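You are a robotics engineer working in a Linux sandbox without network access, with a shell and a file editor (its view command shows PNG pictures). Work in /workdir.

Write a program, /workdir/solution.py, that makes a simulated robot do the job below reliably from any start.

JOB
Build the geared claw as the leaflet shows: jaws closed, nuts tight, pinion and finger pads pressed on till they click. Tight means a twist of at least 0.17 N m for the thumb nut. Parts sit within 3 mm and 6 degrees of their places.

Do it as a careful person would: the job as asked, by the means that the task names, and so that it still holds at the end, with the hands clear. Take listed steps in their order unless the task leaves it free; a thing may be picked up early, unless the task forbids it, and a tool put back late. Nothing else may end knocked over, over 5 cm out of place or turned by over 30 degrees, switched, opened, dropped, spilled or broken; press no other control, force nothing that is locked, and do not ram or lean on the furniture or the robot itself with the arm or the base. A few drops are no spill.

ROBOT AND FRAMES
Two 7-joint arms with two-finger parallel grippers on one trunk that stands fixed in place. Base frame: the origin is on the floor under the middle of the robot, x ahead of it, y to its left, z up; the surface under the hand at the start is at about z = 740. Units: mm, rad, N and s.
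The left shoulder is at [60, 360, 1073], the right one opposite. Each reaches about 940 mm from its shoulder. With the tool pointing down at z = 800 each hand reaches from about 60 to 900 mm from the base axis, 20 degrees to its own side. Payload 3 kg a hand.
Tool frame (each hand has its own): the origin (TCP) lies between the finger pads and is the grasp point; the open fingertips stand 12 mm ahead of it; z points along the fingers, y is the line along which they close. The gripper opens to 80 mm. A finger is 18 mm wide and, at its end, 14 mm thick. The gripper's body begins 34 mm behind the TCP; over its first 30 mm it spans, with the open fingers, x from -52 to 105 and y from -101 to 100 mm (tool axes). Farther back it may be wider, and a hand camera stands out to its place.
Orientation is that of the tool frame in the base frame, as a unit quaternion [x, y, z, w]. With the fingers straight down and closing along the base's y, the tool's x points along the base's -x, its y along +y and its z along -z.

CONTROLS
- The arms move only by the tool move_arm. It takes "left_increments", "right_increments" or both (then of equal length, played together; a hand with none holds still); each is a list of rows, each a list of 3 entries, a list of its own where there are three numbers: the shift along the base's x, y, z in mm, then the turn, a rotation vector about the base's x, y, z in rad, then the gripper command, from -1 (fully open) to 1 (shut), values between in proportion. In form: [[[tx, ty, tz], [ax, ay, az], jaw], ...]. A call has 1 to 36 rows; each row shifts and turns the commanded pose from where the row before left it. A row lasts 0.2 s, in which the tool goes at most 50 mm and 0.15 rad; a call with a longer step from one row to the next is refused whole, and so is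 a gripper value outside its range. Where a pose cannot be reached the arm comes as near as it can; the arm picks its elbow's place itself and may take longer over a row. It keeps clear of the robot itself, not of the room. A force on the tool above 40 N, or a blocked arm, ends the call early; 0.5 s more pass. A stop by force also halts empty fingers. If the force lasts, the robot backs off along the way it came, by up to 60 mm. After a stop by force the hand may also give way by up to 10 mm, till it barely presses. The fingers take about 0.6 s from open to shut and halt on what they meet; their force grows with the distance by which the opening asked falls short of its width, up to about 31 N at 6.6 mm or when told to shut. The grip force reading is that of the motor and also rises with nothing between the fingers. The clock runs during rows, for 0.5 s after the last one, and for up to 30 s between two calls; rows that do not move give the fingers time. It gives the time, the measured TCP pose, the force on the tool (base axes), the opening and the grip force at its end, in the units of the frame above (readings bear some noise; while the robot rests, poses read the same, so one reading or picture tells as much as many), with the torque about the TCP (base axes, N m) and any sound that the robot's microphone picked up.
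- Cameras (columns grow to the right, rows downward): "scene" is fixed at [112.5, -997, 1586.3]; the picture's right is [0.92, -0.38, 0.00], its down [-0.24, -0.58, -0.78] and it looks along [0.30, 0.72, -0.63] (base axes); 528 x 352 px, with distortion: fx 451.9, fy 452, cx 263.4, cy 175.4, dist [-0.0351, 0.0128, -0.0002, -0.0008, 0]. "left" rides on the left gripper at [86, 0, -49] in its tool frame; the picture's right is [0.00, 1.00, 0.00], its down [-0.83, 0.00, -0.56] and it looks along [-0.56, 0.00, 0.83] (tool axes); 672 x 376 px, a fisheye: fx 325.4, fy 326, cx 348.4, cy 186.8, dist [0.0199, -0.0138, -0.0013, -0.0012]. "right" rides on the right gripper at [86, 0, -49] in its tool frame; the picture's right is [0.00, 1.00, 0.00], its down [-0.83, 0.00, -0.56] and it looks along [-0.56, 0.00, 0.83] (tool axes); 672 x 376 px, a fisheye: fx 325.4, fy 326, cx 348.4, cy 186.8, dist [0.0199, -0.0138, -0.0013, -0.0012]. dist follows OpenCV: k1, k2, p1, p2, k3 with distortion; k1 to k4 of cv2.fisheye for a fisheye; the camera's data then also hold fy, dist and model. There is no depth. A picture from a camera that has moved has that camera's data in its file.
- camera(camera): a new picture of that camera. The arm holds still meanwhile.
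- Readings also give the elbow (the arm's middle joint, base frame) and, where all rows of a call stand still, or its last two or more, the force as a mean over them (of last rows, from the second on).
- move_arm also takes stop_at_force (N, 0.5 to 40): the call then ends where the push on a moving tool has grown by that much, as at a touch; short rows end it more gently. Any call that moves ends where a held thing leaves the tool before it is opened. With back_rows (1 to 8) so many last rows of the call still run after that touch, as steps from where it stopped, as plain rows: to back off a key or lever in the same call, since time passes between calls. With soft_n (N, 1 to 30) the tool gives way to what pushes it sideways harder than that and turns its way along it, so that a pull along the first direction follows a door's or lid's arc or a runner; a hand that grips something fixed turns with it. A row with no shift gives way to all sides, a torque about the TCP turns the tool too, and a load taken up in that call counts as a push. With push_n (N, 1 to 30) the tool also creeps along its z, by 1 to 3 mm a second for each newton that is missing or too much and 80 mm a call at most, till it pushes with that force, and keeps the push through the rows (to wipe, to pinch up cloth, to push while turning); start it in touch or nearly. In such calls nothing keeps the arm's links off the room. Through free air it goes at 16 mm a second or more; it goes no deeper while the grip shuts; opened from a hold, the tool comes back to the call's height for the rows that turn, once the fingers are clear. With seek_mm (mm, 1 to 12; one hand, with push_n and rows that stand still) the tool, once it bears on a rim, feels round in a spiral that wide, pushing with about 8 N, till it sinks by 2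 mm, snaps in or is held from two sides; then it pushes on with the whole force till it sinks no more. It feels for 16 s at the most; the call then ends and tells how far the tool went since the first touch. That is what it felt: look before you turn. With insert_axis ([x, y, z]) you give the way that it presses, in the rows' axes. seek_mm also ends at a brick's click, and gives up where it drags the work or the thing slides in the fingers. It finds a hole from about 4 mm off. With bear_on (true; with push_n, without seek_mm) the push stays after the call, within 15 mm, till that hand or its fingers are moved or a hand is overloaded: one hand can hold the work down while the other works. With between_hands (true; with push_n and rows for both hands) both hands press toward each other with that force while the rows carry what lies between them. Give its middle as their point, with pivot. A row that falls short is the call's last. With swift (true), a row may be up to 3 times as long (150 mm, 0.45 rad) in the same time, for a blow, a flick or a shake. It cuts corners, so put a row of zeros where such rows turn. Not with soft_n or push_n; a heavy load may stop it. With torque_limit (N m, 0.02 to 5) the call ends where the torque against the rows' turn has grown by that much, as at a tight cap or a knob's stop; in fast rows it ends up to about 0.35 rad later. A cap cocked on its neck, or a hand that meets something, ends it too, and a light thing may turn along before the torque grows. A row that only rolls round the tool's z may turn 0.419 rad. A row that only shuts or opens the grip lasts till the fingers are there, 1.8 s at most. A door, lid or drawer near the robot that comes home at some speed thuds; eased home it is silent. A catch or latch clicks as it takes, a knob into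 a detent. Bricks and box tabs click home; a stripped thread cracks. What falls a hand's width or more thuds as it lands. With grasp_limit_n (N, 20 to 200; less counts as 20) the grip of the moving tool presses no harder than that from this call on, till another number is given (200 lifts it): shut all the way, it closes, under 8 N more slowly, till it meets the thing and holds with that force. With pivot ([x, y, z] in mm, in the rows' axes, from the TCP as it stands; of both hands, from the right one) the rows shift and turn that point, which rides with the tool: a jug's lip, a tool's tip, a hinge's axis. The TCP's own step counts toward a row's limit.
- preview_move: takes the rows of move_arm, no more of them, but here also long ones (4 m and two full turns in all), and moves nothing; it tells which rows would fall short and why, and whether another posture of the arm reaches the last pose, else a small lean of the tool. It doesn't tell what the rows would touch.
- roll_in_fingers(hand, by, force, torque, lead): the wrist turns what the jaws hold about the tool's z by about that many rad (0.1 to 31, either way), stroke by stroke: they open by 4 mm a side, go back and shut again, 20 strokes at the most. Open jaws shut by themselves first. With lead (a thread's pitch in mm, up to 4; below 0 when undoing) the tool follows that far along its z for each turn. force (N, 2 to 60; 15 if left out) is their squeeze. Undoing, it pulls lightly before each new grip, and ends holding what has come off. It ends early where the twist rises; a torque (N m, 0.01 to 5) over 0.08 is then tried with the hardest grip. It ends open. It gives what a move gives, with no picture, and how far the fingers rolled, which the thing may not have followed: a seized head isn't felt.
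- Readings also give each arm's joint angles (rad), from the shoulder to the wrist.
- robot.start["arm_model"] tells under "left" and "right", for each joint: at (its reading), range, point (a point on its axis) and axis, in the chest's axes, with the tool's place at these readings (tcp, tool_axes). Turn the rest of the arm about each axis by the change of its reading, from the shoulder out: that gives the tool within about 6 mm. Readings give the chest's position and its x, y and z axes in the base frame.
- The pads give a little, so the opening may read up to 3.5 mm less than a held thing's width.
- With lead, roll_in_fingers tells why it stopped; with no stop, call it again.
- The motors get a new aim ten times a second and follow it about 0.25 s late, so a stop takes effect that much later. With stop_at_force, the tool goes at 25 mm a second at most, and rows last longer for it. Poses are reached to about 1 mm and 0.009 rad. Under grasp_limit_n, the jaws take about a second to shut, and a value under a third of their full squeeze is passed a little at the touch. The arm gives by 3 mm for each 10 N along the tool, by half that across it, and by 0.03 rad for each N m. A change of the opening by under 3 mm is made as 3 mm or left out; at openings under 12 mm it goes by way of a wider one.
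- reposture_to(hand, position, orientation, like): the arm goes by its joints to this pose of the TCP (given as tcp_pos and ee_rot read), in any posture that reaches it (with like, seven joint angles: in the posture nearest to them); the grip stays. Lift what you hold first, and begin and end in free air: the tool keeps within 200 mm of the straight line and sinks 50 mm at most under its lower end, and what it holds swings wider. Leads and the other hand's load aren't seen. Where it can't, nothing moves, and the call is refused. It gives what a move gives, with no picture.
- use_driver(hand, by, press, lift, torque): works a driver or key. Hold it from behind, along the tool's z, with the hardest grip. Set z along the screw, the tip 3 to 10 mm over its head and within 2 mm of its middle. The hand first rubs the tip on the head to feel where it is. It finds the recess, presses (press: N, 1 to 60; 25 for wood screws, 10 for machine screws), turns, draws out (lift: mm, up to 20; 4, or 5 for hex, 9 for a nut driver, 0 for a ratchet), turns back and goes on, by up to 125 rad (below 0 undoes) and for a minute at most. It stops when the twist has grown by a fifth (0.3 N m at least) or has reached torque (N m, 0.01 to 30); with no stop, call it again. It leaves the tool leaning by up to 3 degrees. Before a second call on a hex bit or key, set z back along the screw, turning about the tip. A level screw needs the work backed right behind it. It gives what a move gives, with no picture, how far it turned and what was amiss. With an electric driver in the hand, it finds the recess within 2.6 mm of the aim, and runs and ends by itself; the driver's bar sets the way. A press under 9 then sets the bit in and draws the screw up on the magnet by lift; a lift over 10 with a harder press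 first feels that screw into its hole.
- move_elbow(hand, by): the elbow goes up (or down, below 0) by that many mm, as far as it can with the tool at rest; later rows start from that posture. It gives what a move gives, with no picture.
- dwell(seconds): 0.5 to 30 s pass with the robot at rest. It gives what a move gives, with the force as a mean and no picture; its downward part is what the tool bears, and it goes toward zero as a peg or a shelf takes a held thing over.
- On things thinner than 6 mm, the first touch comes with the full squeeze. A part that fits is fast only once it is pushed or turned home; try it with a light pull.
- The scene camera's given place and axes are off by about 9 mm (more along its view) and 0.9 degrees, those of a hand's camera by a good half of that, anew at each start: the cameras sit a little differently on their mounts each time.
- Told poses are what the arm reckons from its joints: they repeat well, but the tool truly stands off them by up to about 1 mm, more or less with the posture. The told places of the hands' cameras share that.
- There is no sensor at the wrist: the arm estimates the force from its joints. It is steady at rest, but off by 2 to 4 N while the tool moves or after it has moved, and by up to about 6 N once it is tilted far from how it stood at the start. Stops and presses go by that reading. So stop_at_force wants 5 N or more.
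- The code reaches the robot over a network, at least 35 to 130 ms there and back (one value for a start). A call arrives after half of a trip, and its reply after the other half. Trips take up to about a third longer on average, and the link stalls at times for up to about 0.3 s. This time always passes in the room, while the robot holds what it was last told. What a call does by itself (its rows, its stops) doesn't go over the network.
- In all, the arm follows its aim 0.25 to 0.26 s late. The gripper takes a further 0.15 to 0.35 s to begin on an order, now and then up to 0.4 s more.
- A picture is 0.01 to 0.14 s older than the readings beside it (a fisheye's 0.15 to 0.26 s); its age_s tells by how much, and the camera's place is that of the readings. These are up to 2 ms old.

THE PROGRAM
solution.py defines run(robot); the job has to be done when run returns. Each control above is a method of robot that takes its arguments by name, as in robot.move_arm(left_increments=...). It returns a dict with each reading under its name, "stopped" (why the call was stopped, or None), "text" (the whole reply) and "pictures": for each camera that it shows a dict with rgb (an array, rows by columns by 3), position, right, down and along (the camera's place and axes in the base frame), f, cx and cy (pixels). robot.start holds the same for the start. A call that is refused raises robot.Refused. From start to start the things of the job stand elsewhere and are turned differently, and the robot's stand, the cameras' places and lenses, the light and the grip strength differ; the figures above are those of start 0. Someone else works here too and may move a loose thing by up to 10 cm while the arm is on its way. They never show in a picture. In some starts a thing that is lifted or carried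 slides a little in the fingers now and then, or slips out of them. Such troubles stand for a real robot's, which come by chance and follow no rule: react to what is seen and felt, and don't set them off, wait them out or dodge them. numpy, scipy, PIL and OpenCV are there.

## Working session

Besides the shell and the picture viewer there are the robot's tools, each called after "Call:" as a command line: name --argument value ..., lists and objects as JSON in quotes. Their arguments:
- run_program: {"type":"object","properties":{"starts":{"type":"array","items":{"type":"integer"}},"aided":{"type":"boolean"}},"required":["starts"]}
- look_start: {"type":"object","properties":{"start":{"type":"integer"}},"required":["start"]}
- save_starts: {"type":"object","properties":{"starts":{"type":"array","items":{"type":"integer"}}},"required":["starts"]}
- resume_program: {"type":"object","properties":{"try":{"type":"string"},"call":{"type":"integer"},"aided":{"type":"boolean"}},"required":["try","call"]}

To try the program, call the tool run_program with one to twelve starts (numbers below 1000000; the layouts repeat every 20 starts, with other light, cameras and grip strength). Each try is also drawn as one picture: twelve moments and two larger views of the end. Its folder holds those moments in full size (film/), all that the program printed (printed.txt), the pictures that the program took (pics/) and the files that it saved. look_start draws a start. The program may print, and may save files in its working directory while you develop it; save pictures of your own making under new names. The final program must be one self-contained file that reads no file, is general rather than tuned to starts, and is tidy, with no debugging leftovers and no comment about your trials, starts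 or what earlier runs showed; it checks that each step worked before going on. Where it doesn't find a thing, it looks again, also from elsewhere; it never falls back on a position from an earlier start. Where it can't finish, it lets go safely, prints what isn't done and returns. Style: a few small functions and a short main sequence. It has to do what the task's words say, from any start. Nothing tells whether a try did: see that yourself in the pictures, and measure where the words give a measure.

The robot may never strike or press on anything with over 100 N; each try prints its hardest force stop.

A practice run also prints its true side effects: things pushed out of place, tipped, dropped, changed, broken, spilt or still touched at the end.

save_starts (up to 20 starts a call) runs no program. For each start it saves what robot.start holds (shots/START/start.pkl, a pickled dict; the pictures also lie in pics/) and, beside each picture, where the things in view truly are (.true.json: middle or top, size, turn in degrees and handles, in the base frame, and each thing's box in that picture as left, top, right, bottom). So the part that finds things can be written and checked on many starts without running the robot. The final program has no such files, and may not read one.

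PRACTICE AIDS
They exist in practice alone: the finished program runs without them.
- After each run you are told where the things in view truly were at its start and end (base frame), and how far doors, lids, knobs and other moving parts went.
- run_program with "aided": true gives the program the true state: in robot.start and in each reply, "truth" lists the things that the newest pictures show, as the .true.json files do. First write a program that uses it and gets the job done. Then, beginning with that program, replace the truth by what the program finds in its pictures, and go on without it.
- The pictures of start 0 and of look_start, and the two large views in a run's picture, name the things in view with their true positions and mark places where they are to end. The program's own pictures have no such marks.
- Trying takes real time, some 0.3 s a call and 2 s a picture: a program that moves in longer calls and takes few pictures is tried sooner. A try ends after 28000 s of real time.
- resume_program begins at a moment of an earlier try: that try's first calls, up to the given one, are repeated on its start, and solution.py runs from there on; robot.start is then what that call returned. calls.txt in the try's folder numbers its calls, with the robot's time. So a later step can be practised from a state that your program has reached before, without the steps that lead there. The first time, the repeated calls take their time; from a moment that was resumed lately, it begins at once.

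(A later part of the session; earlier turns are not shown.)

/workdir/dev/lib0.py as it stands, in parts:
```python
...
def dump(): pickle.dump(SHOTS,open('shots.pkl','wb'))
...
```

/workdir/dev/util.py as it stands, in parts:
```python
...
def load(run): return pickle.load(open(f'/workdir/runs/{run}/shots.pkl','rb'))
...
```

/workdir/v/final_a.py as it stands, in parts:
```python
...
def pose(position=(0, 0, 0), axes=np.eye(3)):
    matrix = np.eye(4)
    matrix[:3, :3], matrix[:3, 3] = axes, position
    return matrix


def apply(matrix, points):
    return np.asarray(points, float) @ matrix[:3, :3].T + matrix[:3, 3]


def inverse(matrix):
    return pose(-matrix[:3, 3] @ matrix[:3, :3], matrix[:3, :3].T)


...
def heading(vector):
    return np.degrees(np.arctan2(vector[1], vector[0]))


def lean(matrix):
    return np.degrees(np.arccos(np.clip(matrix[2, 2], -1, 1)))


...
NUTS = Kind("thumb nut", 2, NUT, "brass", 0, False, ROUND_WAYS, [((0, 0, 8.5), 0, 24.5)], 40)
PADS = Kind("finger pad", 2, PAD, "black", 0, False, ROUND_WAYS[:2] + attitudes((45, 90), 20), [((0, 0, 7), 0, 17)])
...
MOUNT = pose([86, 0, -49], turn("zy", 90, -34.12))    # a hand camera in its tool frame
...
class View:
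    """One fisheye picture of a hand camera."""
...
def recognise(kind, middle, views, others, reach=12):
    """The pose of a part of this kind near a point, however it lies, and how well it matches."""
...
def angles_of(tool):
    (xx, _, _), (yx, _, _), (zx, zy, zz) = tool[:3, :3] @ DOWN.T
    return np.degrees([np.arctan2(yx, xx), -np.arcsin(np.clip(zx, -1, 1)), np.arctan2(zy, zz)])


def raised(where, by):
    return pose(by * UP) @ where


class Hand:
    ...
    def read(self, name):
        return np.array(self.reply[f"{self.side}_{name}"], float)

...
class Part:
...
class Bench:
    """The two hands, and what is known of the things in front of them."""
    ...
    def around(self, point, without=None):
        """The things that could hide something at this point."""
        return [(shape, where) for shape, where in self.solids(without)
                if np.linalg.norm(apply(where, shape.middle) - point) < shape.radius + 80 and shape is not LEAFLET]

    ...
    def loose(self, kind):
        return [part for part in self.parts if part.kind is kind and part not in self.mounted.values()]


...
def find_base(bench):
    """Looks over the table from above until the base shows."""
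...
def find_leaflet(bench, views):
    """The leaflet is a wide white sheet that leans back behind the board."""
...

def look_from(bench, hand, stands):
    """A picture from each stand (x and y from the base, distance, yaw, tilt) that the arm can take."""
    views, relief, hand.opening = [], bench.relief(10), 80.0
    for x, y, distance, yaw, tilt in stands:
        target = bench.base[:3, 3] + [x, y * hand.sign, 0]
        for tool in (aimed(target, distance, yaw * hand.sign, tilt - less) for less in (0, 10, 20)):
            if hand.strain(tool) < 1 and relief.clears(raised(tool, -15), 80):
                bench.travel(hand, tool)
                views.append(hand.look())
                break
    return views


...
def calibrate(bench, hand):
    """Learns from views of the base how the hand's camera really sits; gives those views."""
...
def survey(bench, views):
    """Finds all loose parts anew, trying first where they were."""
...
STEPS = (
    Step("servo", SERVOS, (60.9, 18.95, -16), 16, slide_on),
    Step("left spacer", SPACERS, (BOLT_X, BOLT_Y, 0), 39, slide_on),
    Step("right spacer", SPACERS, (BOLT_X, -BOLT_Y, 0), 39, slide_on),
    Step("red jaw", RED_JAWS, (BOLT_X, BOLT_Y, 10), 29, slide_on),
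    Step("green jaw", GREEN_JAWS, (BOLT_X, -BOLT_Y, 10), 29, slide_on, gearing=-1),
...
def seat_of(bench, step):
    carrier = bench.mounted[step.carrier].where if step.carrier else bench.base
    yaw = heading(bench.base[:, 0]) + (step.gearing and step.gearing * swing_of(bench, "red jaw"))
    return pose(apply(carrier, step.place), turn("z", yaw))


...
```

View /workdir/runs/021_start110/film.png

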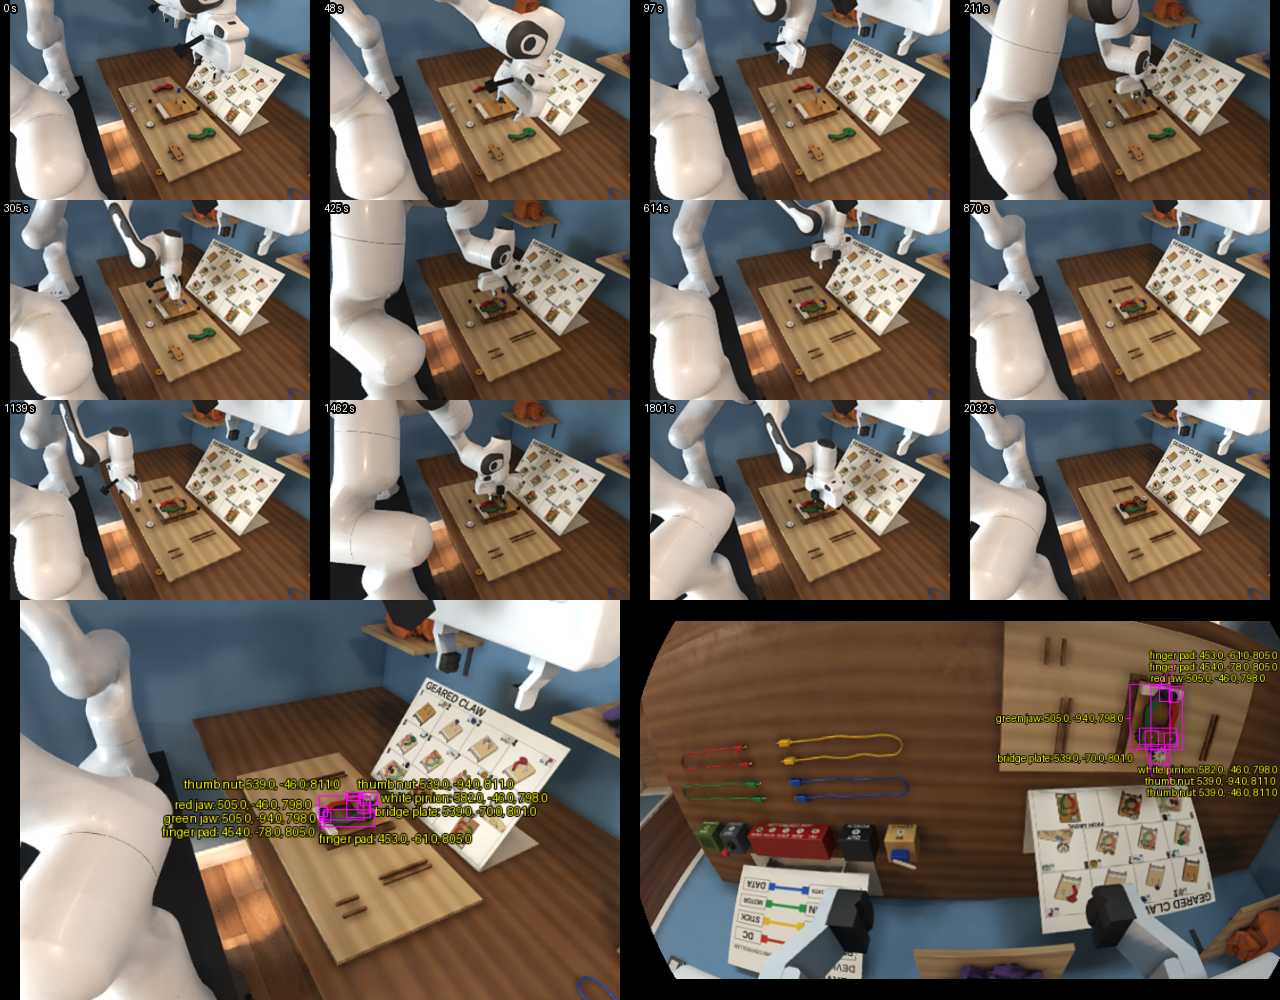

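```bash
cd /workdir && ls runs/021_start110 runs/021_start110/pics | head -30; ls runs/021_start110/pics | wc -l; head -c 1500 runs/021_start110/calls.txt; cat dev/off.py; cat dev/plans.py; cat dev/trace.py
```

```text
runs/021_start110:
calls.txt
film
film.png
pics
printed.txt
solution.py

runs/021_start110/pics:
000_left.json
000_left.png
000_right.json
000_right.png
000_scene.json
000_scene.png
005_right.json
005_right.png
008_right.json
008_right.png
010_right.json
010_right.png
013_right.json
013_right.png
015_right.json
015_right.png
020_right.json
020_right.png
023_right.json
023_right.png
025_right.json
414
1 1.6 s move_arm
2 4.5 s move_arm
3 7.3 s move_arm
4 7.3 s camera
5 17.1 s move_arm
6 17.2 s camera
7 20.1 s move_arm
8 20.2 s camera
9 25.8 s move_arm
10 25.9 s camera
11 29.7 s move_arm
12 29.7 s camera
13 30.8 s move_arm
14 32.7 s reposture_to
15 36.6 s move_arm
16 36.7 s camera
17 40.2 s move_arm
18 40.3 s camera
19 45.0 s move_arm
20 45.1 s camera
21 48.3 s move_arm
22 48.3 s camera
23 51.9 s move_arm
24 52.0 s camera
25 58.1 s move_arm
26 63.6 s move_arm
27 63.6 s camera
28 66.6 s move_arm
29 66.7 s camera
30 72.3 s move_arm
31 72.4 s camera
32 76.2 s move_arm
33 76.2 s camera
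34 80.8 s move_arm
35 80.8 s camera
36 84.9 s move_arm
37 84.9 s camera
38 89.3 s move_arm
39 89.6 s camera
40 92.9 s move_arm
41 92.9 s camera
42 96.6 s move_arm
43 96.6 s camera
44 132.4 s move_arm
45 132.4 s camera
46 137.3 s move_arm
47 137.3 s camera
48 139.3 s preview_move
49 145.8 s move_arm
50 145.9 s camera
51 147.3 s move_arm
52 149.5 s move_arm
53 151.3 s move_arm
54 153.2 s move_arm
55 156.9 s move_arm
56 156.9 s camera
57 159.0 s move_arm
58 160.5 s move_arm
59 162.3 s move_arm
60 163.8 s move_arm
61 165.6 s move_arm
62 170.0 s move_arm
63 170.0 s camera
64 174.5 s move_arm
65 174.5 s camera
66 180.1 s move_arm
67 184.8 s move_arm
68 184.8 s camera
69 189.2 s move_arm
70 189.3 s camera
71 192.3 s preview_move
72 198.3 s move_arm
73 198.3 s camera
74 199.8 s move_arm
75 201.8 s move_arm
76 203.4 s move_arm
77 205.3 s move_arm
78 208.5 s move_arm
79 208.5 s camera
80 210.7 s move_arm
81import sys,glob,time,pickle; sys.path.insert(0,'/workdir/dev')
from util import load, grid as sheet
for f in sorted(glob.glob('/workdir/src/s[0-9]*.py')): exec(compile(open(f).read(),f,'exec'))
np.set_printoptions(precision=2,suppress=True,linewidth=200)
def draw(view,items,z=3,box=None,at=None):
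    im=cv2.resize(view.rgb.astype(np.uint8),None,fx=z,fy=z,interpolation=cv2.INTER_CUBIC)
    for shape,T in items:
        _,uv,n,o=view.trace(shape,T)
        for u in (uv+.5)*z-.5: cv2.circle(im,(int(u[0]*16),int(u[1]*16)),14,(0,255,255),-1,cv2.LINE_AA,4)
    if box:
        c=(view.project(apply(items[0][1],items[0][0].middle) if at is None else at)+.5)*z; im=cv2.getRectSubPix(im,box,(float(int(c[0])),float(int(c[1]))))
    return im
def shots(run):
    out=[]; lenses={}
    for s in pickle.load(open(f'/workdir/runs/{run}/shots.pkl','rb')):
        key=(s['side'],s['skew'].tobytes(),np.asarray(s['gain']).tobytes())
        if key not in lenses: lenses[key]=Lens(); lenses[key].skew,lenses[key].gain=s['skew'],s['gain']
        s['lens']=lenses[key]; out.append(s)
    return out
def view_of(s,lens=None):
    v=View.__new__(View); v.rgb=cv2.imdecode(s['rgb'],1).astype(np.float32); v.lens=lens or s['lens']
    for k in ('tool','opening','focal','centre','warp'): setattr(v,k,s[k])
    v.prepare(); return v
KN={k.name:k for k in KINDS}
exec(open('/workdir/dev/off.py').read())
import json
K={'micro servo':SERVOS,'nylon spacer':SPACERS,'thumb nut':NUTS,'finger pad':PADS,'white pinion':PINIONS,'bridge plate':BRIDGES,'red jaw':RED_JAWS,'green jaw':GREEN_JAWS}
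class R: start={}
TIP,LAY=pickle.load(open('/workdir/dev/tipped.pkl','rb'))
verified=lambda *a:True
def bench_of(s):
    T={}
    for f in glob.glob(f'/workdir/shots/{s}/pics/*.true.json'):
        j=json.load(open(f)); j=j if isinstance(j,list) else j.get('things',j)
        for t in j: T[t['name'],tuple(t['centre'])]=t
    b=Bench(R); T=LAY.get(s) or list(T.values())
    c=[t for t in T if t['name']=='claw base'][0]['centre']; b.base=b.board=pose([c[0],c[1],778])
    lf=([t for t in T if 'leaflet' in t['name']]+[dict(yaw=-90,centre=[c[0]+290,c[1],873])])[0]; ax=turn('z',lf['yaw']+90)@turn('y',27)
    b.leaflet=pose(np.array(lf['centre'])+[-30,0,0]-ax@[0,0,148],ax)
    for t in T:
        if t['name'] in K:
            k=K[t['name']]; ax=turn('z',t['yaw']+90)@turn('y',t['tilt'])
            b.parts.append(Part(k,TIP.get((s,t['name'],tuple(t['centre'])),plainest(k,pose(np.array(t['centre'])-ax@k.shape.middle,ax)))))
    return b
if __name__=='__main__':
  for s in map(int,sys.argv[1:]):
    b=bench_of(s); o=''; t0=time.time()
    for step in STEPS:
        seat=seat_of(b,step)
        if not b.loose(step.kind): o+=' ?'; b.parts.append(Part(step.kind,seat)); b.mounted[step.name]=b.parts[-1]; continue
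        part=min(b.loose(step.kind), key=lambda part: np.linalg.norm(part.middle - seat[:3, 3])); o+=' '+step.kind.name[:3]+':'
        for k in range(5):
            try: part.seat=seat; p=make_plan(b,part,k//3)
            except Trouble: o+='FAIL'; break
            e=max(effort(b,p.hand,part.where@p.hold),effort(b,p.hand,p.target@p.hold)); b.busy=p.hand
            o+=p.hand.side[0].upper() if p.seats else f"{p.hand.side[0]}(l{lean(part.where):.0f},t{angles_of(part.where@p.hold)[1]:.0f}>{angles_of(p.target@p.hold)[1]:.0f},l{lean(p.target):.0f})"
            if e>.9: o+='!'
            part.where=p.target
            if p.seats: break
            if lean(p.target)<50: part.where=plainest(part.kind,resting(part.kind.shape,np.r_[part.middle[:2],754],turn('z',heading(p.target[:,0]))))
        part.where=seat; b.mounted[step.name]=part
    print(s,o,round(time.time()-t0))


# ======== development tracing ========
import pickle, time, os, traceback
np.set_printoptions(precision=2, suppress=True, linewidth=200)
LOG = open("trace.txt", "w"); JOINTS = open("joints.txt", "w"); SHOTS = []; STATE = {}
def log(*a): print(f"[{STATE.get('clock',0):.0f}]", *a, file=LOG, flush=True)
def fp(T): return f"({T[0,3]:.1f},{T[1,3]:.1f},{T[2,3]:.1f}|y{heading(T[:,0]):.1f},l{lean(T):.1f})"
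def ft(T): return f"({T[0,3]:.1f},{T[1,3]:.1f},{T[2,3]:.1f}|{angles_of(T).round(0)})"
class Spy:
    def __init__(s, r): s.r = r; s.start = r.start; s.Refused = r.Refused; s.n = 0
    def __getattr__(s, name):
        def call(**k):
            s.n += 1; out = getattr(s.r, name)(**k)
            if 'clock' in out: STATE['clock'] = out['clock']
            if out.get('truth'): STATE['truth'] = out['truth']
            extra = ' | '.join(x for x in out['text'].split('\n') if not x.startswith(('left_', 'right_', 'chest', 'clock', 'left joints', 'right joints', 'stops so far', 'hardest press')))
            side = k.get('hand') or ('left' if 'left_increments' in k else 'right')
            opts = {a: b for a, b in k.items() if 'increments' not in a and a not in ('position', 'orientation', 'like', 'hand')}
            if side + '_elbow' in out and name != 'camera': print(s.n, out['clock'], name, side[0], out[side + '_tcp_pos'], out[side + '_joint angles'], out[side + '_elbow'], out[side + '_grip_width'], out[side + '_ft_force'], file=JOINTS, flush=True)
            if name == 'preview_move':
                if 'short' in extra: log('  preview', extra[:170])
            elif name != 'camera' and (opts or extra or name != 'move_arm'):
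                log(f'  #{s.n}', name, side[0], opts, out[side + '_tcp_pos'], 'F', out[side + '_ft_force'], 'w', out[side + '_grip_width'], extra[:260])
            return out
        return call
_look = Hand.look
def look(self):
    v = _look(self); SHOTS.append(dict(rgb=cv2.imencode('.png', v.rgb.astype(np.uint8))[1], tool=v.tool, opening=v.opening, focal=v.focal, centre=v.centre, warp=v.warp, side=self.side, skew=self.lens.skew, gain=self.lens.gain, truth=STATE.get('truth'), clock=STATE.get('clock'), tag=traceback.extract_stack()[-2 - (traceback.extract_stack()[-2].name == 'close_views')].name, step=STATE.get('step'), load=self.load and (self.load[0].kind.name, self.load[1]), base=STATE['bench'].base, parts=[(p.kind.name, p.where) for p in STATE['bench'].parts])); return v
Hand.look = look
def traced(name, before=None, after=None):
    f = globals()[name]
    def g(*a, **k):
        t = time.process_time(); pre = before(*a) if before else None
        r = f(*a, **k)
        if after: log(name, after(r, pre, *a), f'cpu{time.process_time()-t:.0f}')
        return r
    globals()[name] = g
traced('find_base', lambda b: STATE.update(bench=b), lambda r, p, b: fp(b.base) + ' leaflet' + fp(b.leaflet))
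traced('calibrate', None, lambda r, p, b, h: f"{h.side} {len(r)} {fp(b.base)} {h.lens.skew[:3,3]} m{match(BASE,b.base,r):.2f}")
traced('survey', None, lambda r, p, b, *v: ' '.join(q.kind.name[:3] + fp(q.where) for q in b.parts if q not in b.mounted.values()) + ' leaflet' + fp(b.leaflet))
traced('attempt', lambda b, s, f: (STATE.update(step=s.name), log('=====', s.name, f, 'call', b.hands[0].robot.n)))
traced('examine', None, lambda r, p, b, q: f"{len(r)} views {fp(q.where)} q{match(q.kind.shape,q.where,r,b.around(q.middle,q)):.2f} fill{filling(q.kind,q.where,r):.2f}")
traced('make_plan', None, lambda r, p, b, q, *a: f"{r.hand.side} seats={r.seats} pick{ft(q.where@r.hold)} e{effort(b,r.hand,q.where@r.hold):.2f} place{ft(r.target@r.hold)} e{effort(b,r.hand,r.target@r.hold):.2f} grip{apply(inverse(r.hold),q.kind.grips[0][0])} lean>{lean(r.target):.0f}")
traced('reach_for', lambda b, q, *a: q.where, lambda r, p, b, q, plan, v: f"refit {(q.where-p)[:3,3]}")
traced('pick_up', None, lambda r, p, b, q, plan: f"w{plan.hand.width} held{plan.hand.load[1][:3,3]}")
traced('check_load', lambda b, h, v: h.load[1], lambda r, p, b, h, v: f"d{(h.load[1]-p)[:3,3]} rot{np.degrees(Rotation.from_matrix(h.load[1][:3,:3]@p[:3,:3].T).as_rotvec())} m{match(h.load[0].kind.shape,h.load[0].where,[v]):.2f}")
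traced('follow_claw', None, lambda r, p, b, v: fp(b.base) + ''.join(f" {n[:3]}{fp(inverse(b.base)@b.mounted[n].where)}" for n in ('servo', 'red jaw', 'green jaw') if n in b.mounted))
for n in ('slide_on', 'press_on', 'screw_on'): traced(n, lambda b, h, g: log('  goal', ft(g), 'at', ft(h.tool)))
for s in STEPS: s.fasten = globals()[s.fasten.__name__]
traced('misfit', None, lambda r, *a: f"{r:.2f}")
_T = Trouble.__init__
def _init(self, *a): log('TROUBLE', *a); _T(self, *a)
Trouble.__init__ = _init
_run = run; TRIES = 5
def run(robot):
    import cProfile; P = cProfile.Profile(time.process_time)
    try: P.runcall(_run, Spy(robot)); P.dump_stats('prof')
    except Exception: log(traceback.format_exc()); print(traceback.format_exc()[-400:])
    finally: log('cpu', time.process_time(), 'maxrss', __import__('resource').getrusage(0).ru_maxrss // 1024); pickle.dump(SHOTS, open('shots.pkl', 'wb'))
```

```bash
cd /workdir && python3 dev/plans.py 10; awk '$4!="move_arm"' runs/021_start110/calls.txt | awk '$2>480 && $2<1200' | awk '{printf "%s:%s:%s ", $1,int($2),substr($4,1,4)}'; echo; cat runs/021_start110/pics/005_right.json; cat dev/util.py
```

```text
10  ser:L spa:L spa:R red:R gre:R bri:R thu:r(l180,t-15>-15,l180)l(l180,t50>-34,l96)l(l96,t51>-25,l20)L thu:L pin:L fin:L fin:R 14
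197:482:came 199:485:came 202:494:came 204:498:came 206:503:came 208:506:came 210:509:came 213:541:came 215:545:came 217:550:came 219:553:repo 221:557:came 225:584:came 227:589:came 229:593:came 231:597:came 233:601:came 236:609:came 238:614:came 240:619:came 242:622:came 244:626:came 247:658:came 249:663:came 251:667:came 253:671:came 257:691:came 259:696:came 261:700:came 263:703:came 265:708:came 268:716:came 270:721:came 272:725:came 274:729:came 276:733:came 278:756:repo 281:767:came 283:771:came 285:776:came 287:779:repo 289:782:came 293:809:came 295:813:came 297:818:came 299:821:came 301:825:came 304:833:came 306:837:came 308:842:came 310:845:came 312:848:came 315:875:came 317:879:came 319:884:came 321:888:came 325:903:came 327:907:came 329:911:came 331:914:came 333:918:came 336:927:came 338:931:came 340:935:came 342:939:came 344:942:came 347:969:came 349:973:came 351:977:came 353:981:repo 355:984:came 359:1009:came 361:1013:came 363:1017:came 365:1021:came 367:1025:came 370:1033:came 372:1038:came 374:1043:came 376:1046:came 378:1050:came 381:1074:came 383:1078:came 385:1083:came 387:1086:came 388:1095:prev 390:1098:came 401:1127:came 403:1132:came 405:1139:came 408:1148:came 409:1151:prev 412:1164:came 423:1189:repo 425:1194:came 427:1199:came 
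{"position": [378.2, -60.8, 1146.4], "right": [-0.0051, 1.0, -0.0046], "down": [0.8735, 0.0066, 0.4868], "along": [0.4869, -0.0015, -0.8734], "f": 325.4, "cx": 348.4, "cy": 186.8, "fy": 326.0, "dist": [0.0199, -0.0138, -0.0013, -0.0012], "model": "fisheye", "age_s": 0.183}import numpy as np, cv2, pickle
from scipy.spatial.transform import Rotation as Rot
def load(run): return pickle.load(open(f'/workdir/runs/{run}/shots.pkl','rb'))
def grid(ims,n,path,labels=None):
    ims=[np.ascontiguousarray(i) for i in ims]
    if labels:
        for i,l in zip(ims,labels): cv2.putText(i,str(l),(4,14),0,0.5,(255,0,255),1)
    while len(ims)%n: ims.append(ims[0]*0)
    cv2.imwrite(path,np.vstack([np.hstack(ims[i:i+n]) for i in range(0,len(ims),n)])[...,::-1])
def cam(pc,cal=np.zeros(6)):
    C=np.array([pc['right'],pc['down'],pc['along']],float).T
    u,_,vt=np.linalg.svd(C); C=u@vt
    return np.array(pc['position'])+C@cal[:3], C@Rot.from_rotvec(cal[3:]/100).as_matrix()
def proj(pc,P,cal=np.zeros(6)):
    p,C=cam(pc,cal); X=(np.asarray(P,float)-p)@C
    r=np.hypot(X[...,0],X[...,1])+1e-9; th=np.arctan2(r,X[...,2]); k=pc['dist']; t2=th*th
    d=th*(1+t2*(k[0]+t2*(k[1]+t2*(k[2]+t2*k[3]))))/r
    return np.stack([pc['f']*d*X[...,0]+pc['cx'],pc['fy']*d*X[...,1]+pc['cy']],-1)
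def ray(pc,uv,cal=np.zeros(6)):
    p,C=cam(pc,cal); uv=np.asarray(uv,float)
    x=(uv[...,0]-pc['cx'])/pc['f']; y=(uv[...,1]-pc['cy'])/pc['fy']; d=np.hypot(x,y)+1e-12; th=d.copy(); k=pc['dist']
    for _ in range(8):
        t2=th*th; th=d/(1+t2*(k[0]+t2*(k[1]+t2*(k[2]+t2*k[3]))))
    return p,np.stack([np.sin(th)*x/d,np.sin(th)*y/d,np.cos(th)],-1)@C.T
def ortho(pc,c,half,res,cal=np.zeros(6)):
    hx,hy=half if hasattr(half,'__len__') else (half,half)
    xs=c[0]+np.arange(hx,-hx-1e-6,-res); ys=c[1]+np.arange(hy,-hy-1e-6,-res)
    P=np.stack(np.broadcast_arrays(xs[:,None],ys[None,:],np.full((1,1),float(c[2]))),-1)
    uv=proj(pc,P,cal).astype(np.float32)
    return cv2.remap(pc['rgb'],uv[...,0],uv[...,1],cv2.INTER_CUBIC)
def ticks(im,half,res,step=10):
    hx,hy=half if hasattr(half,'__len__') else (half,half)
    im=im.copy()
    for x in np.arange(-200,201,step):
        r=int(round((hx-x)/res))
        if 0<=r<im.shape[0]: im[r,::3]=(0,255,255); cv2.putText(im,str(x),(0,r-2),0,0.35,(0,255,255),1)
        c=int(round((hy-x)/res))
        if 0<=c<im.shape[1]: im[::3,c]=(0,255,255); cv2.putText(im,str(x),(c+2,10),0,0.35,(0,255,255),1)
    return im
from scipy.optimize import least_squares
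def seg(a,b,n,m=0.1):
    a=np.array(a,float); b=np.array(b,float); t=np.linspace(m,1-m,n)[:,None]
    return np.hstack([a+(b-a)*t,np.tile((b-a)/np.linalg.norm(b-a),(n,1))])
def rect(x0,x1,y0,y1,z,nx,ny,m=0.1):
    return np.vstack([seg((x0,y0,z),(x1,y0,z),nx,m),seg((x1,y0,z),(x1,y1,z),ny,m),seg((x1,y1,z),(x0,y1,z),nx,m),seg((x0,y1,z),(x0,y0,z),ny,m)])
def circ(x,y,z,r,n,a0=0,a1=2*np.pi):
    a=a0+(np.arange(n)+.5)/n*(a1-a0)
    return np.stack([x+r*np.cos(a),y+r*np.sin(a),z+0*a,-np.sin(a),np.cos(a),0*a],1)
def place(E,x,y,a,z=0):
    R=Rot.from_rotvec([0,0,a]).as_matrix()
    return np.hstack([E[:,:3]@R.T+[x,y,z],E[:,3:]@R.T])
def free(uv):
    u,v=uv[...,0],uv[...,1]
    return (u>30)&(u<650)&(v>5)&(v<370)&((v<262)|((u>258)&(u<460)))
def edges(pc,E,cal,reach,img=None):
    uv=proj(pc,E[:,:3],cal); t=proj(pc,E[:,:3]+0.3*E[:,3:],cal)-uv; t/=np.linalg.norm(t,axis=1)[:,None]+1e-12
    n=np.stack([-t[:,1],t[:,0]],1); s=np.arange(-reach-1,reach+1.01,0.25)
    if img is None: img=pc['rgb'].astype(np.float32)
    prof=0
    for k in (-1,0,1):
        Q=(uv[:,None]+k*t[:,None]+s[None,:,None]*n[:,None]).astype(np.float32)
        prof=prof+cv2.remap(img,Q[...,0],Q[...,1],cv2.INTER_CUBIC)/3
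    g=np.linalg.norm(np.atleast_3d(prof[:,6:]-prof[:,:-6]),axis=2); s=s[3:-3]
    i=np.argmax(g*np.exp(-0.5*(s/reach)**2),1)
    for _ in range(4):
        i=np.clip(i,1,len(s)-2); k=np.arange(len(i)); i=i+(g[k,i+1]>g[k,i])-1*((g[k,i-1]>g[k,i])&(g[k,i+1]<=g[k,i]))
    i=np.clip(i,1,len(s)-2); a,b,c=g[k,i-1],g[k,i],g[k,i+1]
    d=s[i]+0.25*np.clip(0.5*(a-c)/np.minimum(a-2*b+c,-1e-6),-1,1)
    ok=free(uv)&(b>12)&(b>=a)&(b>=c)
    return uv+d[:,None]*n,n,ok
def fitall(V,model,x0,prior,reaches,verbose=True):
    keys=list(x0); x=np.array([x0[k] for k in keys],float); xi=x.copy(); sg=np.array([prior.get(k,5.) for k in keys])
    def un(x):
        d=dict(zip(keys,x)); return d,np.array([d.get(f'c{i}',0) for i in range(6)])
    for reach in reaches:
        d,cal=un(x); M=[edges(v,model(d,v),cal,reach) for v in V]
        def res(x):
            d,cal=un(x)
            return np.concatenate([((proj(v,model(d,v)[:,:3],cal)-q)*n).sum(1)[ok] for v,(q,n,ok) in zip(V,M)]+[0.3*(x-xi)/sg])
        r=least_squares(res,x,loss='soft_l1' if reach>3 else 'cauchy',f_scale=max(0.3,reach/8),max_nfev=15); x=r.x
        if verbose: print(reach,len(r.fun),np.median(abs(r.fun)).round(3))
    d,cal=un(x); return d,cal
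def overlay(v,E,cal,z=3,box=None):
    im=cv2.resize(v['rgb'],None,fx=z,fy=z,interpolation=cv2.INTER_CUBIC); uv=proj(v,E[:,:3],cal)
    for u in (uv+.5)*z-.5: cv2.circle(im,(int(u[0]*16),int(u[1]*16)),16,(0,255,255),-1,cv2.LINE_AA,4)
    if box:
        c=(uv.mean(0)+.5)*z; im=cv2.getRectSubPix(im,box,(float(int(c[0])),float(int(c[1]))))
    return im
```

```bash
cd /workdir && cat > dev/raw.py <<'E'
exec(open('/workdir/dev/off.py').read())
import json
def raw(run):
    out={}
    for f in sorted(glob.glob(f'/workdir/runs/{run}/pics/*_[lr]*.json')):
        n,side=f.split('/')[-1][:-5].split('_'); j=json.load(open(f)); j['rgb']=cv2.imread(f[:-4]+'png')[...,::-1].copy(); j['side']=side
        if int(n): out[int(n)]=j
    return out
def rview(j,lens,opening=80):
    ax=Rotation.from_matrix(np.array([j[w] for w in ('right','down','along')]).T).as_matrix()@MOUNT[:3,:3].T
    return View(j,np.array(j['position'])-ax@MOUNT[:3,3],opening,lens)
class R: start={}
def replay(run):
    P=raw(run); b=Bench(R); H={h.side:h for h in b.hands}; ns=sorted(P)
    it=iter(ns)
    class B: pass
    for h in b.hands: h.move=lambda *a,**k:None
    b.park=lambda h:None
    for h in b.hands: h.look=lambda h=h: rview(P[next(it)],h.lens)
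    find_base(b); rest=list(it); groups=[]
    k=0
    while P[rest[k]]['side']=='right': k+=1
    globals()['look_from']=lambda bench,hand,stands:[rview(P[n],hand.lens) for n in (rest[:k] if hand.side=='right' else rest[k:k+9]) if P[n]['side']==hand.side]
    views=[v for h in b.hands for v in calibrate(b,h)]
    find_leaflet(b,views)
    return b,P,H,views
def fp(T): return f"({T[0,3]:.1f},{T[1,3]:.1f},{T[2,3]:.1f}|y{heading(T[:,0]):.1f},l{lean(T):.1f})"
E
cat > /tmp/a.py <<'E'
exec(open('/workdir/dev/raw.py').read())
b,P,H,views=replay('021_start110')
print(fp(b.base),fp(b.leaflet)); survey(b,views)
for p in b.parts: print(p.kind.name,fp(p.where))
ns=[n for n in P if 205<n<225 or 375<n<412]; print(ns)
sheet([cv2.resize(P[n]['rgb'],(448,251)) for n in ns],3,'/workdir/v/a.png',ns)
pickle.dump((b.base,b.leaflet,[(p.kind.name,p.where) for p in b.parts],{s:(h.lens.skew,h.lens.gain) for s,h in H.items()}),open('/tmp/b110.pkl','wb'))
E
python3 /tmp/a.py
```

```text
(520.9,-68.8,777.8|y0.1,l0.0) (690.9,-108.8,739.8|y3.0,l27.0)
red jaw (580.0,121.2,762.4|y0.0,l0.0)
green jaw (580.8,-258.5,761.0|y0.3,l0.0)
pinion (376.0,-108.1,754.8|y-0.6,l0.0)
bridge (406.0,-289.6,762.0|y-179.6,l0.0)
thumb nut (315.0,-336.1,739.3|y-122.3,l12.6)
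thumb nut (678.3,-160.0,754.7|y-0.0,l180.0)
spacer (346.3,58.2,753.9|y-0.0,l0.0)
spacer (343.6,17.1,754.1|y-0.0,l0.0)
finger pad (633.7,-101.9,754.1|y0.0,l0.0)
finger pad (440.4,46.3,753.8|y-0.0,l0.0)
servo (617.1,66.0,753.5|y-53.0,l0.0)
[209, 211, 213, 215, 218, 220, 224, 378, 381, 383, 385, 387, 389, 393, 395, 397, 401, 405, 407, 409]
```

View /workdir/v/a.png

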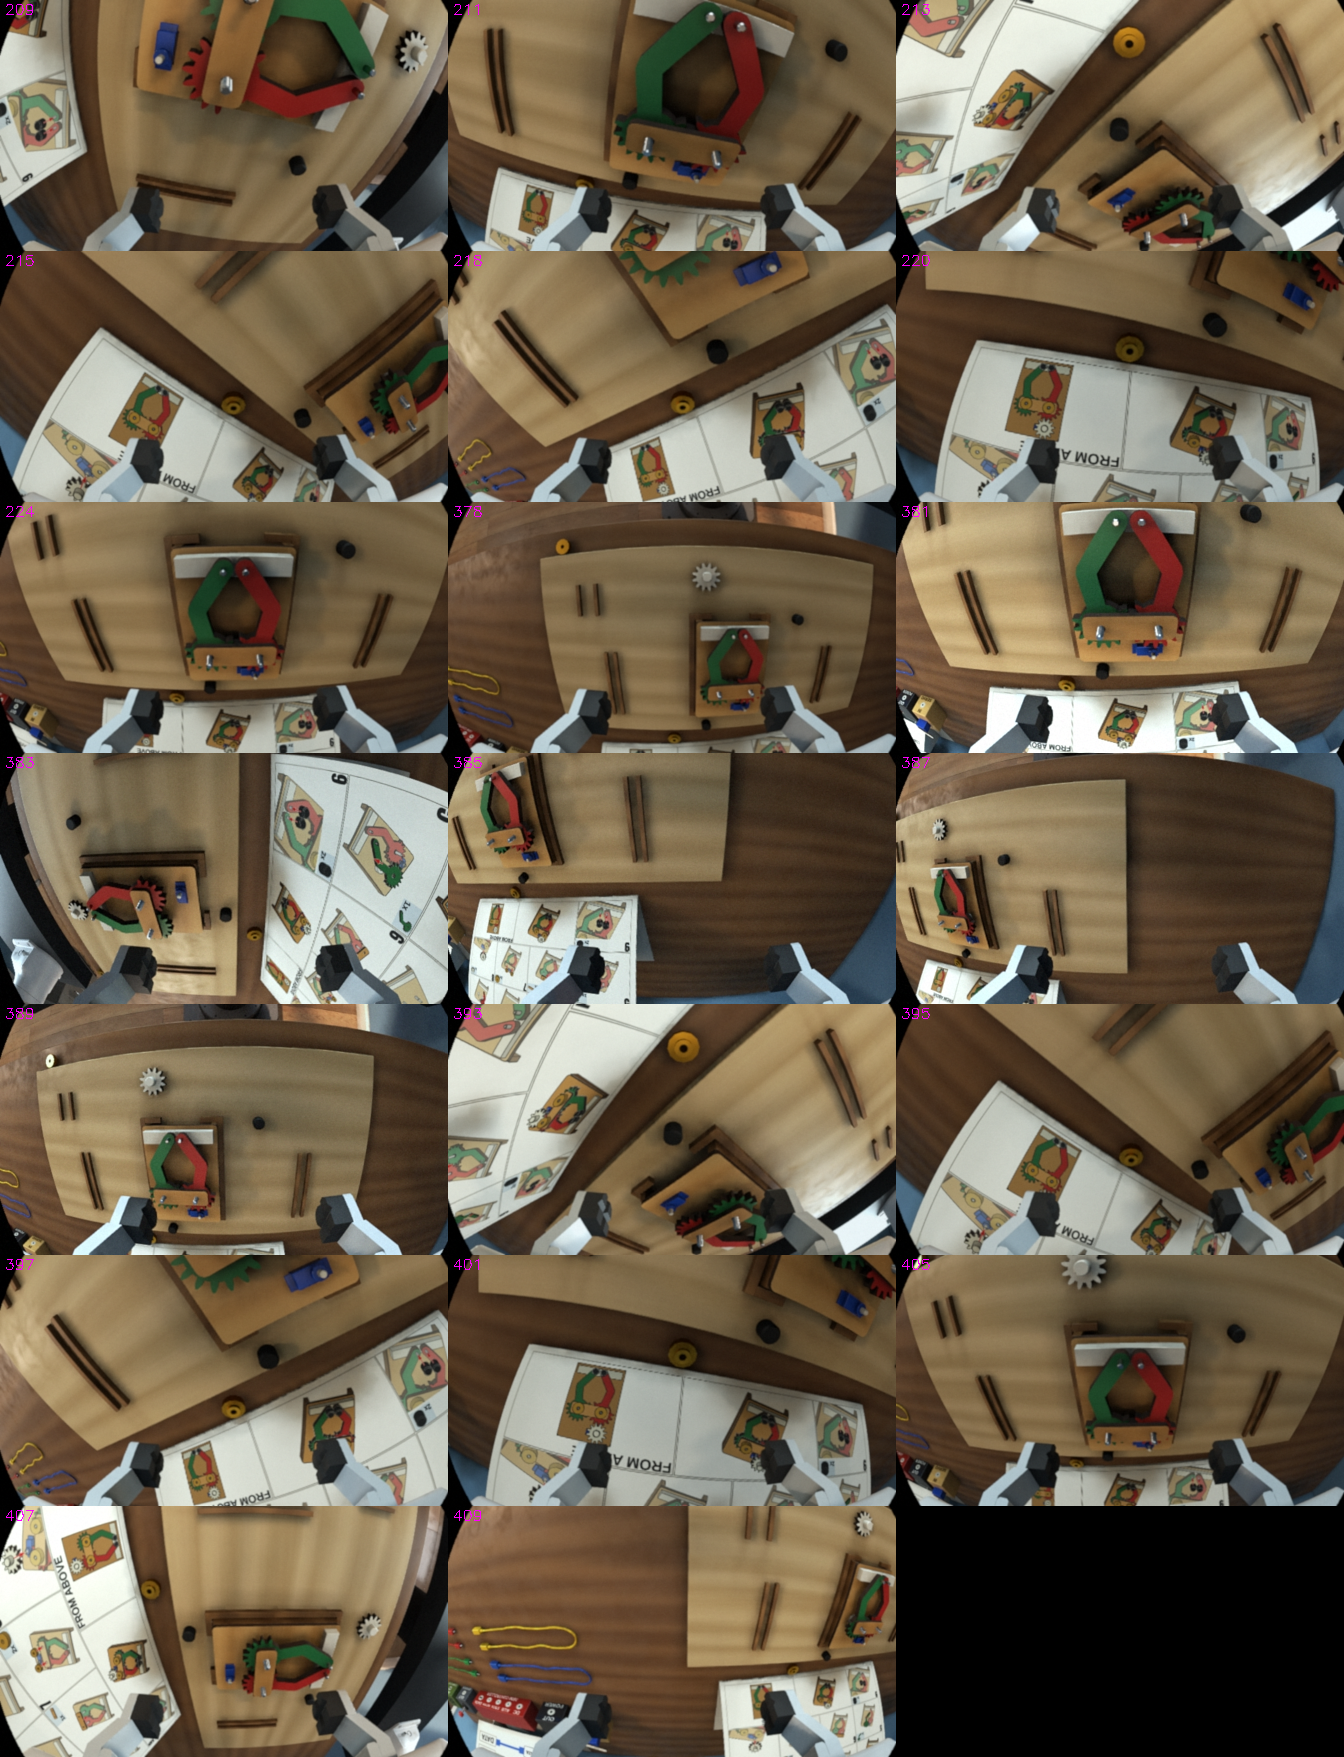

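```bash
cd /workdir && cat > /tmp/a.py <<'E'
exec(open('/workdir/dev/raw.py').read())
P=raw('021_start110'); b=Bench(R); H={h.side:h for h in b.hands}
b.base,b.leaflet,parts,L=pickle.load(open('/tmp/b110.pkl','rb')); b.board=b.base
for s,h in H.items(): h.lens.skew,h.lens.gain=L[s]
b.parts=[Part(KN[n],w) for n,w in parts]
for step in STEPS[:6]:
    p=b.loose(step.kind)[0]; p.where=seat_of(b,step); b.mounted[step.name]=p
part=b.loose(NUTS)[1]; part.seat=seat_of(b,STEPS[6]); w0=part.where
verified=lambda *a:True
print([n for n in P if 400<n<480])
for ns in ([213,215,218,220],[393,395,397,401]):
  for k in (2,3,4):
    vs=[rview(P[n],H[P[n]['side']].lens) for n in ns[:k]]; part.where=w0
    w,q=recognise(NUTS,part.middle,vs,b.around(part.middle,part)); print(ns[:k],fp(w),q)
  part.where=w
  t=time.time()
  for nm,g in (('right',righting_plans),('rescue',rescue_plans)):
    ps=list(islice(g(b,part,lambda:0),3)); print(nm,[(p.hand.side,angles_of(part.where@p.hold).round()) for p in ps],time.time()-t)
E
python3 /tmp/a.py
```

```text
[401, 405, 407, 409, 412, 414, 417, 419, 421, 423, 425, 428, 431, 433, 435, 438, 449, 451, 454, 457, 461, 475, 477]
[213, 215] (678.5,-160.6,753.2|y0.0,l180.0) 0.7198382934933832
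[213, 215, 218] (678.4,-160.5,753.1|y0.0,l180.0) 0.7290633474337576
[213, 215, 218, 220] (678.4,-160.5,753.0|y0.0,l180.0) 0.7165185192134117
right [('right', array([ -0., -10.,   0.])), ('right', array([ -0., -10.,   0.])), ('right', array([ -0., -10.,   0.]))] 3.7722890377044678
rescue [('right', array([ 0., -0., -0.])), ('right', array([ 0., -0., -0.])), ('right', array([ 0., -0., -0.]))] 5.580476999282837
[393, 395] (678.0,-161.0,751.7|y0.0,l180.0) 0.7116720077510044
[393, 395, 397] (677.9,-161.3,752.1|y0.0,l180.0) 0.7232277616131829
[393, 395, 397, 401] (677.9,-161.3,752.1|y-0.0,l180.0) 0.6436465815564364
right [] 5.209074974060059
rescue [('right', array([ 0.,  0., -0.])), ('right', array([ 0.,  0., -0.])), ('right', array([ 0.,  0., -0.]))] 7.238486289978027
```

```bash
cd /workdir && nproc && cat > /tmp/a.py <<'E'
exec(open('/workdir/dev/raw.py').read())
b=Bench(R); H={h.side:h for h in b.hands}
b.base,b.leaflet,parts,L=pickle.load(open('/tmp/b110.pkl','rb')); b.board=b.base
b.parts=[Part(KN[n],w) for n,w in parts]
for step in STEPS[:6]:
    p=b.loose(step.kind)[0]; p.where=seat_of(b,step); b.mounted[step.name]=p
part=b.loose(NUTS)[1]; part.seat=seat_of(b,STEPS[6]); w0=part.where.copy(); w0[:3,3]=[678.2,-161,752.7]
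L0=b.leaflet.copy(); pad=min(b.loose(PADS),key=lambda p:np.linalg.norm(p.middle-w0[:3,3]))
for withpad in (1,0):
  if not withpad: b.parts.remove(pad)
  for dx in (2,0,-2,-4):
    o=''
    for dz in (-.7,.7):
      b.leaflet=pose([dx,0,0])@L0; part.where=raised(w0,dz)
      for nm,g in (('right',righting_plans),('rescue',rescue_plans)):
        ps=list(islice(g(b,part,lambda:0),1)); o+=f" {nm} {[(angles_of(part.where@p.hold).round().tolist(),apply(inverse(p.hold),NUTS.grips[0][0]).round(1).tolist()) for p in ps]}"
    print(withpad,dx,o,flush=True)
E
python3 /tmp/a.py; grep -h "leaflet" runs/0*_start{10,30,50}/trace.txt | grep -o "leaflet([^)]*)" | sort | uniq -c
```

```text
2
1 2  right [([0.0, -10.0, -0.0], [0.0, -0.0, 11.5])] rescue [([0.0, -0.0, -0.0], [-16.0, -0.0, 10.0])] right [([0.0, -10.0, -0.0], [0.0, -0.0, 10.0])] rescue [([0.0, -0.0, -0.0], [-16.0, -0.0, 8.5])]
1 0  right [] rescue [([0.0, -0.0, -0.0], [-16.0, -0.0, 10.0])] right [([0.0, -10.0, -0.0], [-4.0, -0.0, 11.5])] rescue [([0.0, -0.0, -0.0], [-16.0, -0.0, 8.5])]
1 -2  right [] rescue [] right [([0.0, -10.0, -0.0], [-4.0, -0.0, 11.5])] rescue []
1 -4  right [] rescue [] right [([0.0, -10.0, -0.0], [-8.0, -0.0, 11.5])] rescue []
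0 2  right [([0.0, -10.0, -0.0], [0.0, -0.0, 11.5])] rescue [([0.0, -0.0, -0.0], [-16.0, -0.0, 10.0])] right [([0.0, -10.0, -0.0], [0.0, -0.0, 10.0])] rescue [([0.0, -0.0, -0.0], [-16.0, -0.0, 8.5])]
0 0  right [] rescue [([0.0, -0.0, -0.0], [-16.0, -0.0, 10.0])] right [([0.0, -10.0, -0.0], [-4.0, -0.0, 11.5])] rescue [([0.0, -0.0, -0.0], [-16.0, -0.0, 8.5])]
0 -2  right [] rescue [] right [([0.0, -10.0, -0.0], [-4.0, -0.0, 11.5])] rescue []
0 -4  right [] rescue [] right [([0.0, -10.0, -0.0], [-8.0, -0.0, 11.5])] rescue []
      1 leaflet(690.4,-109.9,740.1|y2.2,l27.0)
      4 leaflet(691.7,-110.2,740.4|y3.0,l27.0)
      1 leaflet(691.8,-110.1,740.0|y3.0,l27.0)
      1 leaflet(697.9,-115.5,740.0|y3.0,l27.0)
      1 leaflet(697.9,-115.8,740.4|y3.0,l27.0)
      1 leaflet(722.9,-29.1,733.8|y-9.8,l27.0)grep: runs/0*_start30/trace.txt: No such file or directory
```

```bash
cd /workdir && awk '{printf "%s:%s:%s ", $1,int($2),substr($4,1,4)}' runs/021_start111/calls.txt | tr ' ' '\n' | awk -F: '$1>345' | tr '\n' ' '; echo; ls runs/021_start111/pics/*png | tail -60 | xargs -n1 basename | tr '\n' ' '; cat > /tmp/a.py <<'E'
exec(open('/workdir/dev/raw.py').read())
P=raw('021_start111'); ns=sorted(P)[-44:]
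ns=[n for i,n in enumerate(ns) if P[n]['position'][2]<960]
sheet([cv2.resize(P[n]['rgb'],(448,251)) for n in ns],3,'/workdir/v/a.png',[f"{n} {P[n]['position']}" for n in ns])
E
python3 /tmp/a.py
```

```text
346:1198:move 347:1200:move 348:1202:move 349:1202:came 350:1205:move 351:1206:move 352:1207:move 353:1210:move 354:1213:move 355:1215:move 356:1217:move 357:1218:move 358:1223:move 359:1223:came 360:1227:move 361:1227:came 362:1233:move 363:1239:move 364:1239:came 365:1244:move 366:1244:came 367:1245:prev 368:1251:move 369:1251:came 370:1253:move 371:1255:move 372:1256:move 373:1258:move 374:1259:move 375:1266:move 376:1266:came 377:1271:move 378:1271:came 379:1275:move 380:1275:came 381:1279:move 382:1279:came 383:1282:move 384:1282:came 385:1286:move 386:1291:move 387:1291:came 388:1296:move 389:1296:came 390:1301:move 391:1301:came 392:1304:move 393:1304:came 394:1307:move 395:1308:came 396:1315:move 397:1321:move 398:1321:came 399:1326:move 400:1326:came 401:1327:prev 402:1333:move 403:1333:came 404:1335:move 405:1337:move 406:1338:move 407:1340:move 408:1342:move 409:1349:move 410:1349:came 411:1350:move 412:1352:repo 413:1357:move 414:1357:came 415:1362:move 416:1362:came 417:1365:move 418:1365:came 419:1369:move 420:1369:came 421:1373:move 422:1378:move 423:1378:came 424:1382:move 425:1382:came 426:1387:move 427:1387:came 428:1390:move 429:1391:came 430:1394:move 431:1395:came 432:1402:move 433:1408:move 434:1408:came 435:1413:move 436:1413:came 437:1414:prev 438:1420:move 439:1421:came 440:1422:move 441:1424:move 442:1426:move 443:1428:move 444:1433:move 445:1433:came 446:1435:move 447:1437:move 448:1438:move 449:1440:move 450:1443:move 451:1446:move 452:1447:move 453:1449:move 454:1452:move 455:1452:came 456:1456:move 457:1456:came 458:1462:move 459:1462:came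 460:1467:move 461:1467:came 462:1471:move 463:1473:move 464:1475:move 465:1477:move 466:1478:move 467:1484:move 468:1484:came 469:1489:move 470:1489:came 471:1494:move 
314_right.png 316_right.png 318_right.png 320_right.png 323_right.png 329_right.png 340_right.png 342_right.png 345_right.png 347_right.png 354_right.png 356_right.png 358_right.png 360_right.png 363_right.png 369_right.png 380_right.png 382_right.png 385_left.png 387_left.png 390_left.png 396_left.png 407_left.png 409_left.png 412_right.png 414_right.png 417_right.png 424_right.png 426_right.png 429_right.png 431_right.png 433_right.png 436_left.png 438_left.png 440_left.png 442_left.png 444_left.png 447_right.png 449_right.png 452_right.png 460_right.png 464_right.png 466_right.png 468_right.png 470_right.png 473_left.png 475_left.png 477_left.png 479_left.png 481_left.png 484_right.png 486_right.png 490_right.png 496_right.png 506_right.png 508_right.png 510_right.png 512_right.png 519_right.png 521_right.png 
```

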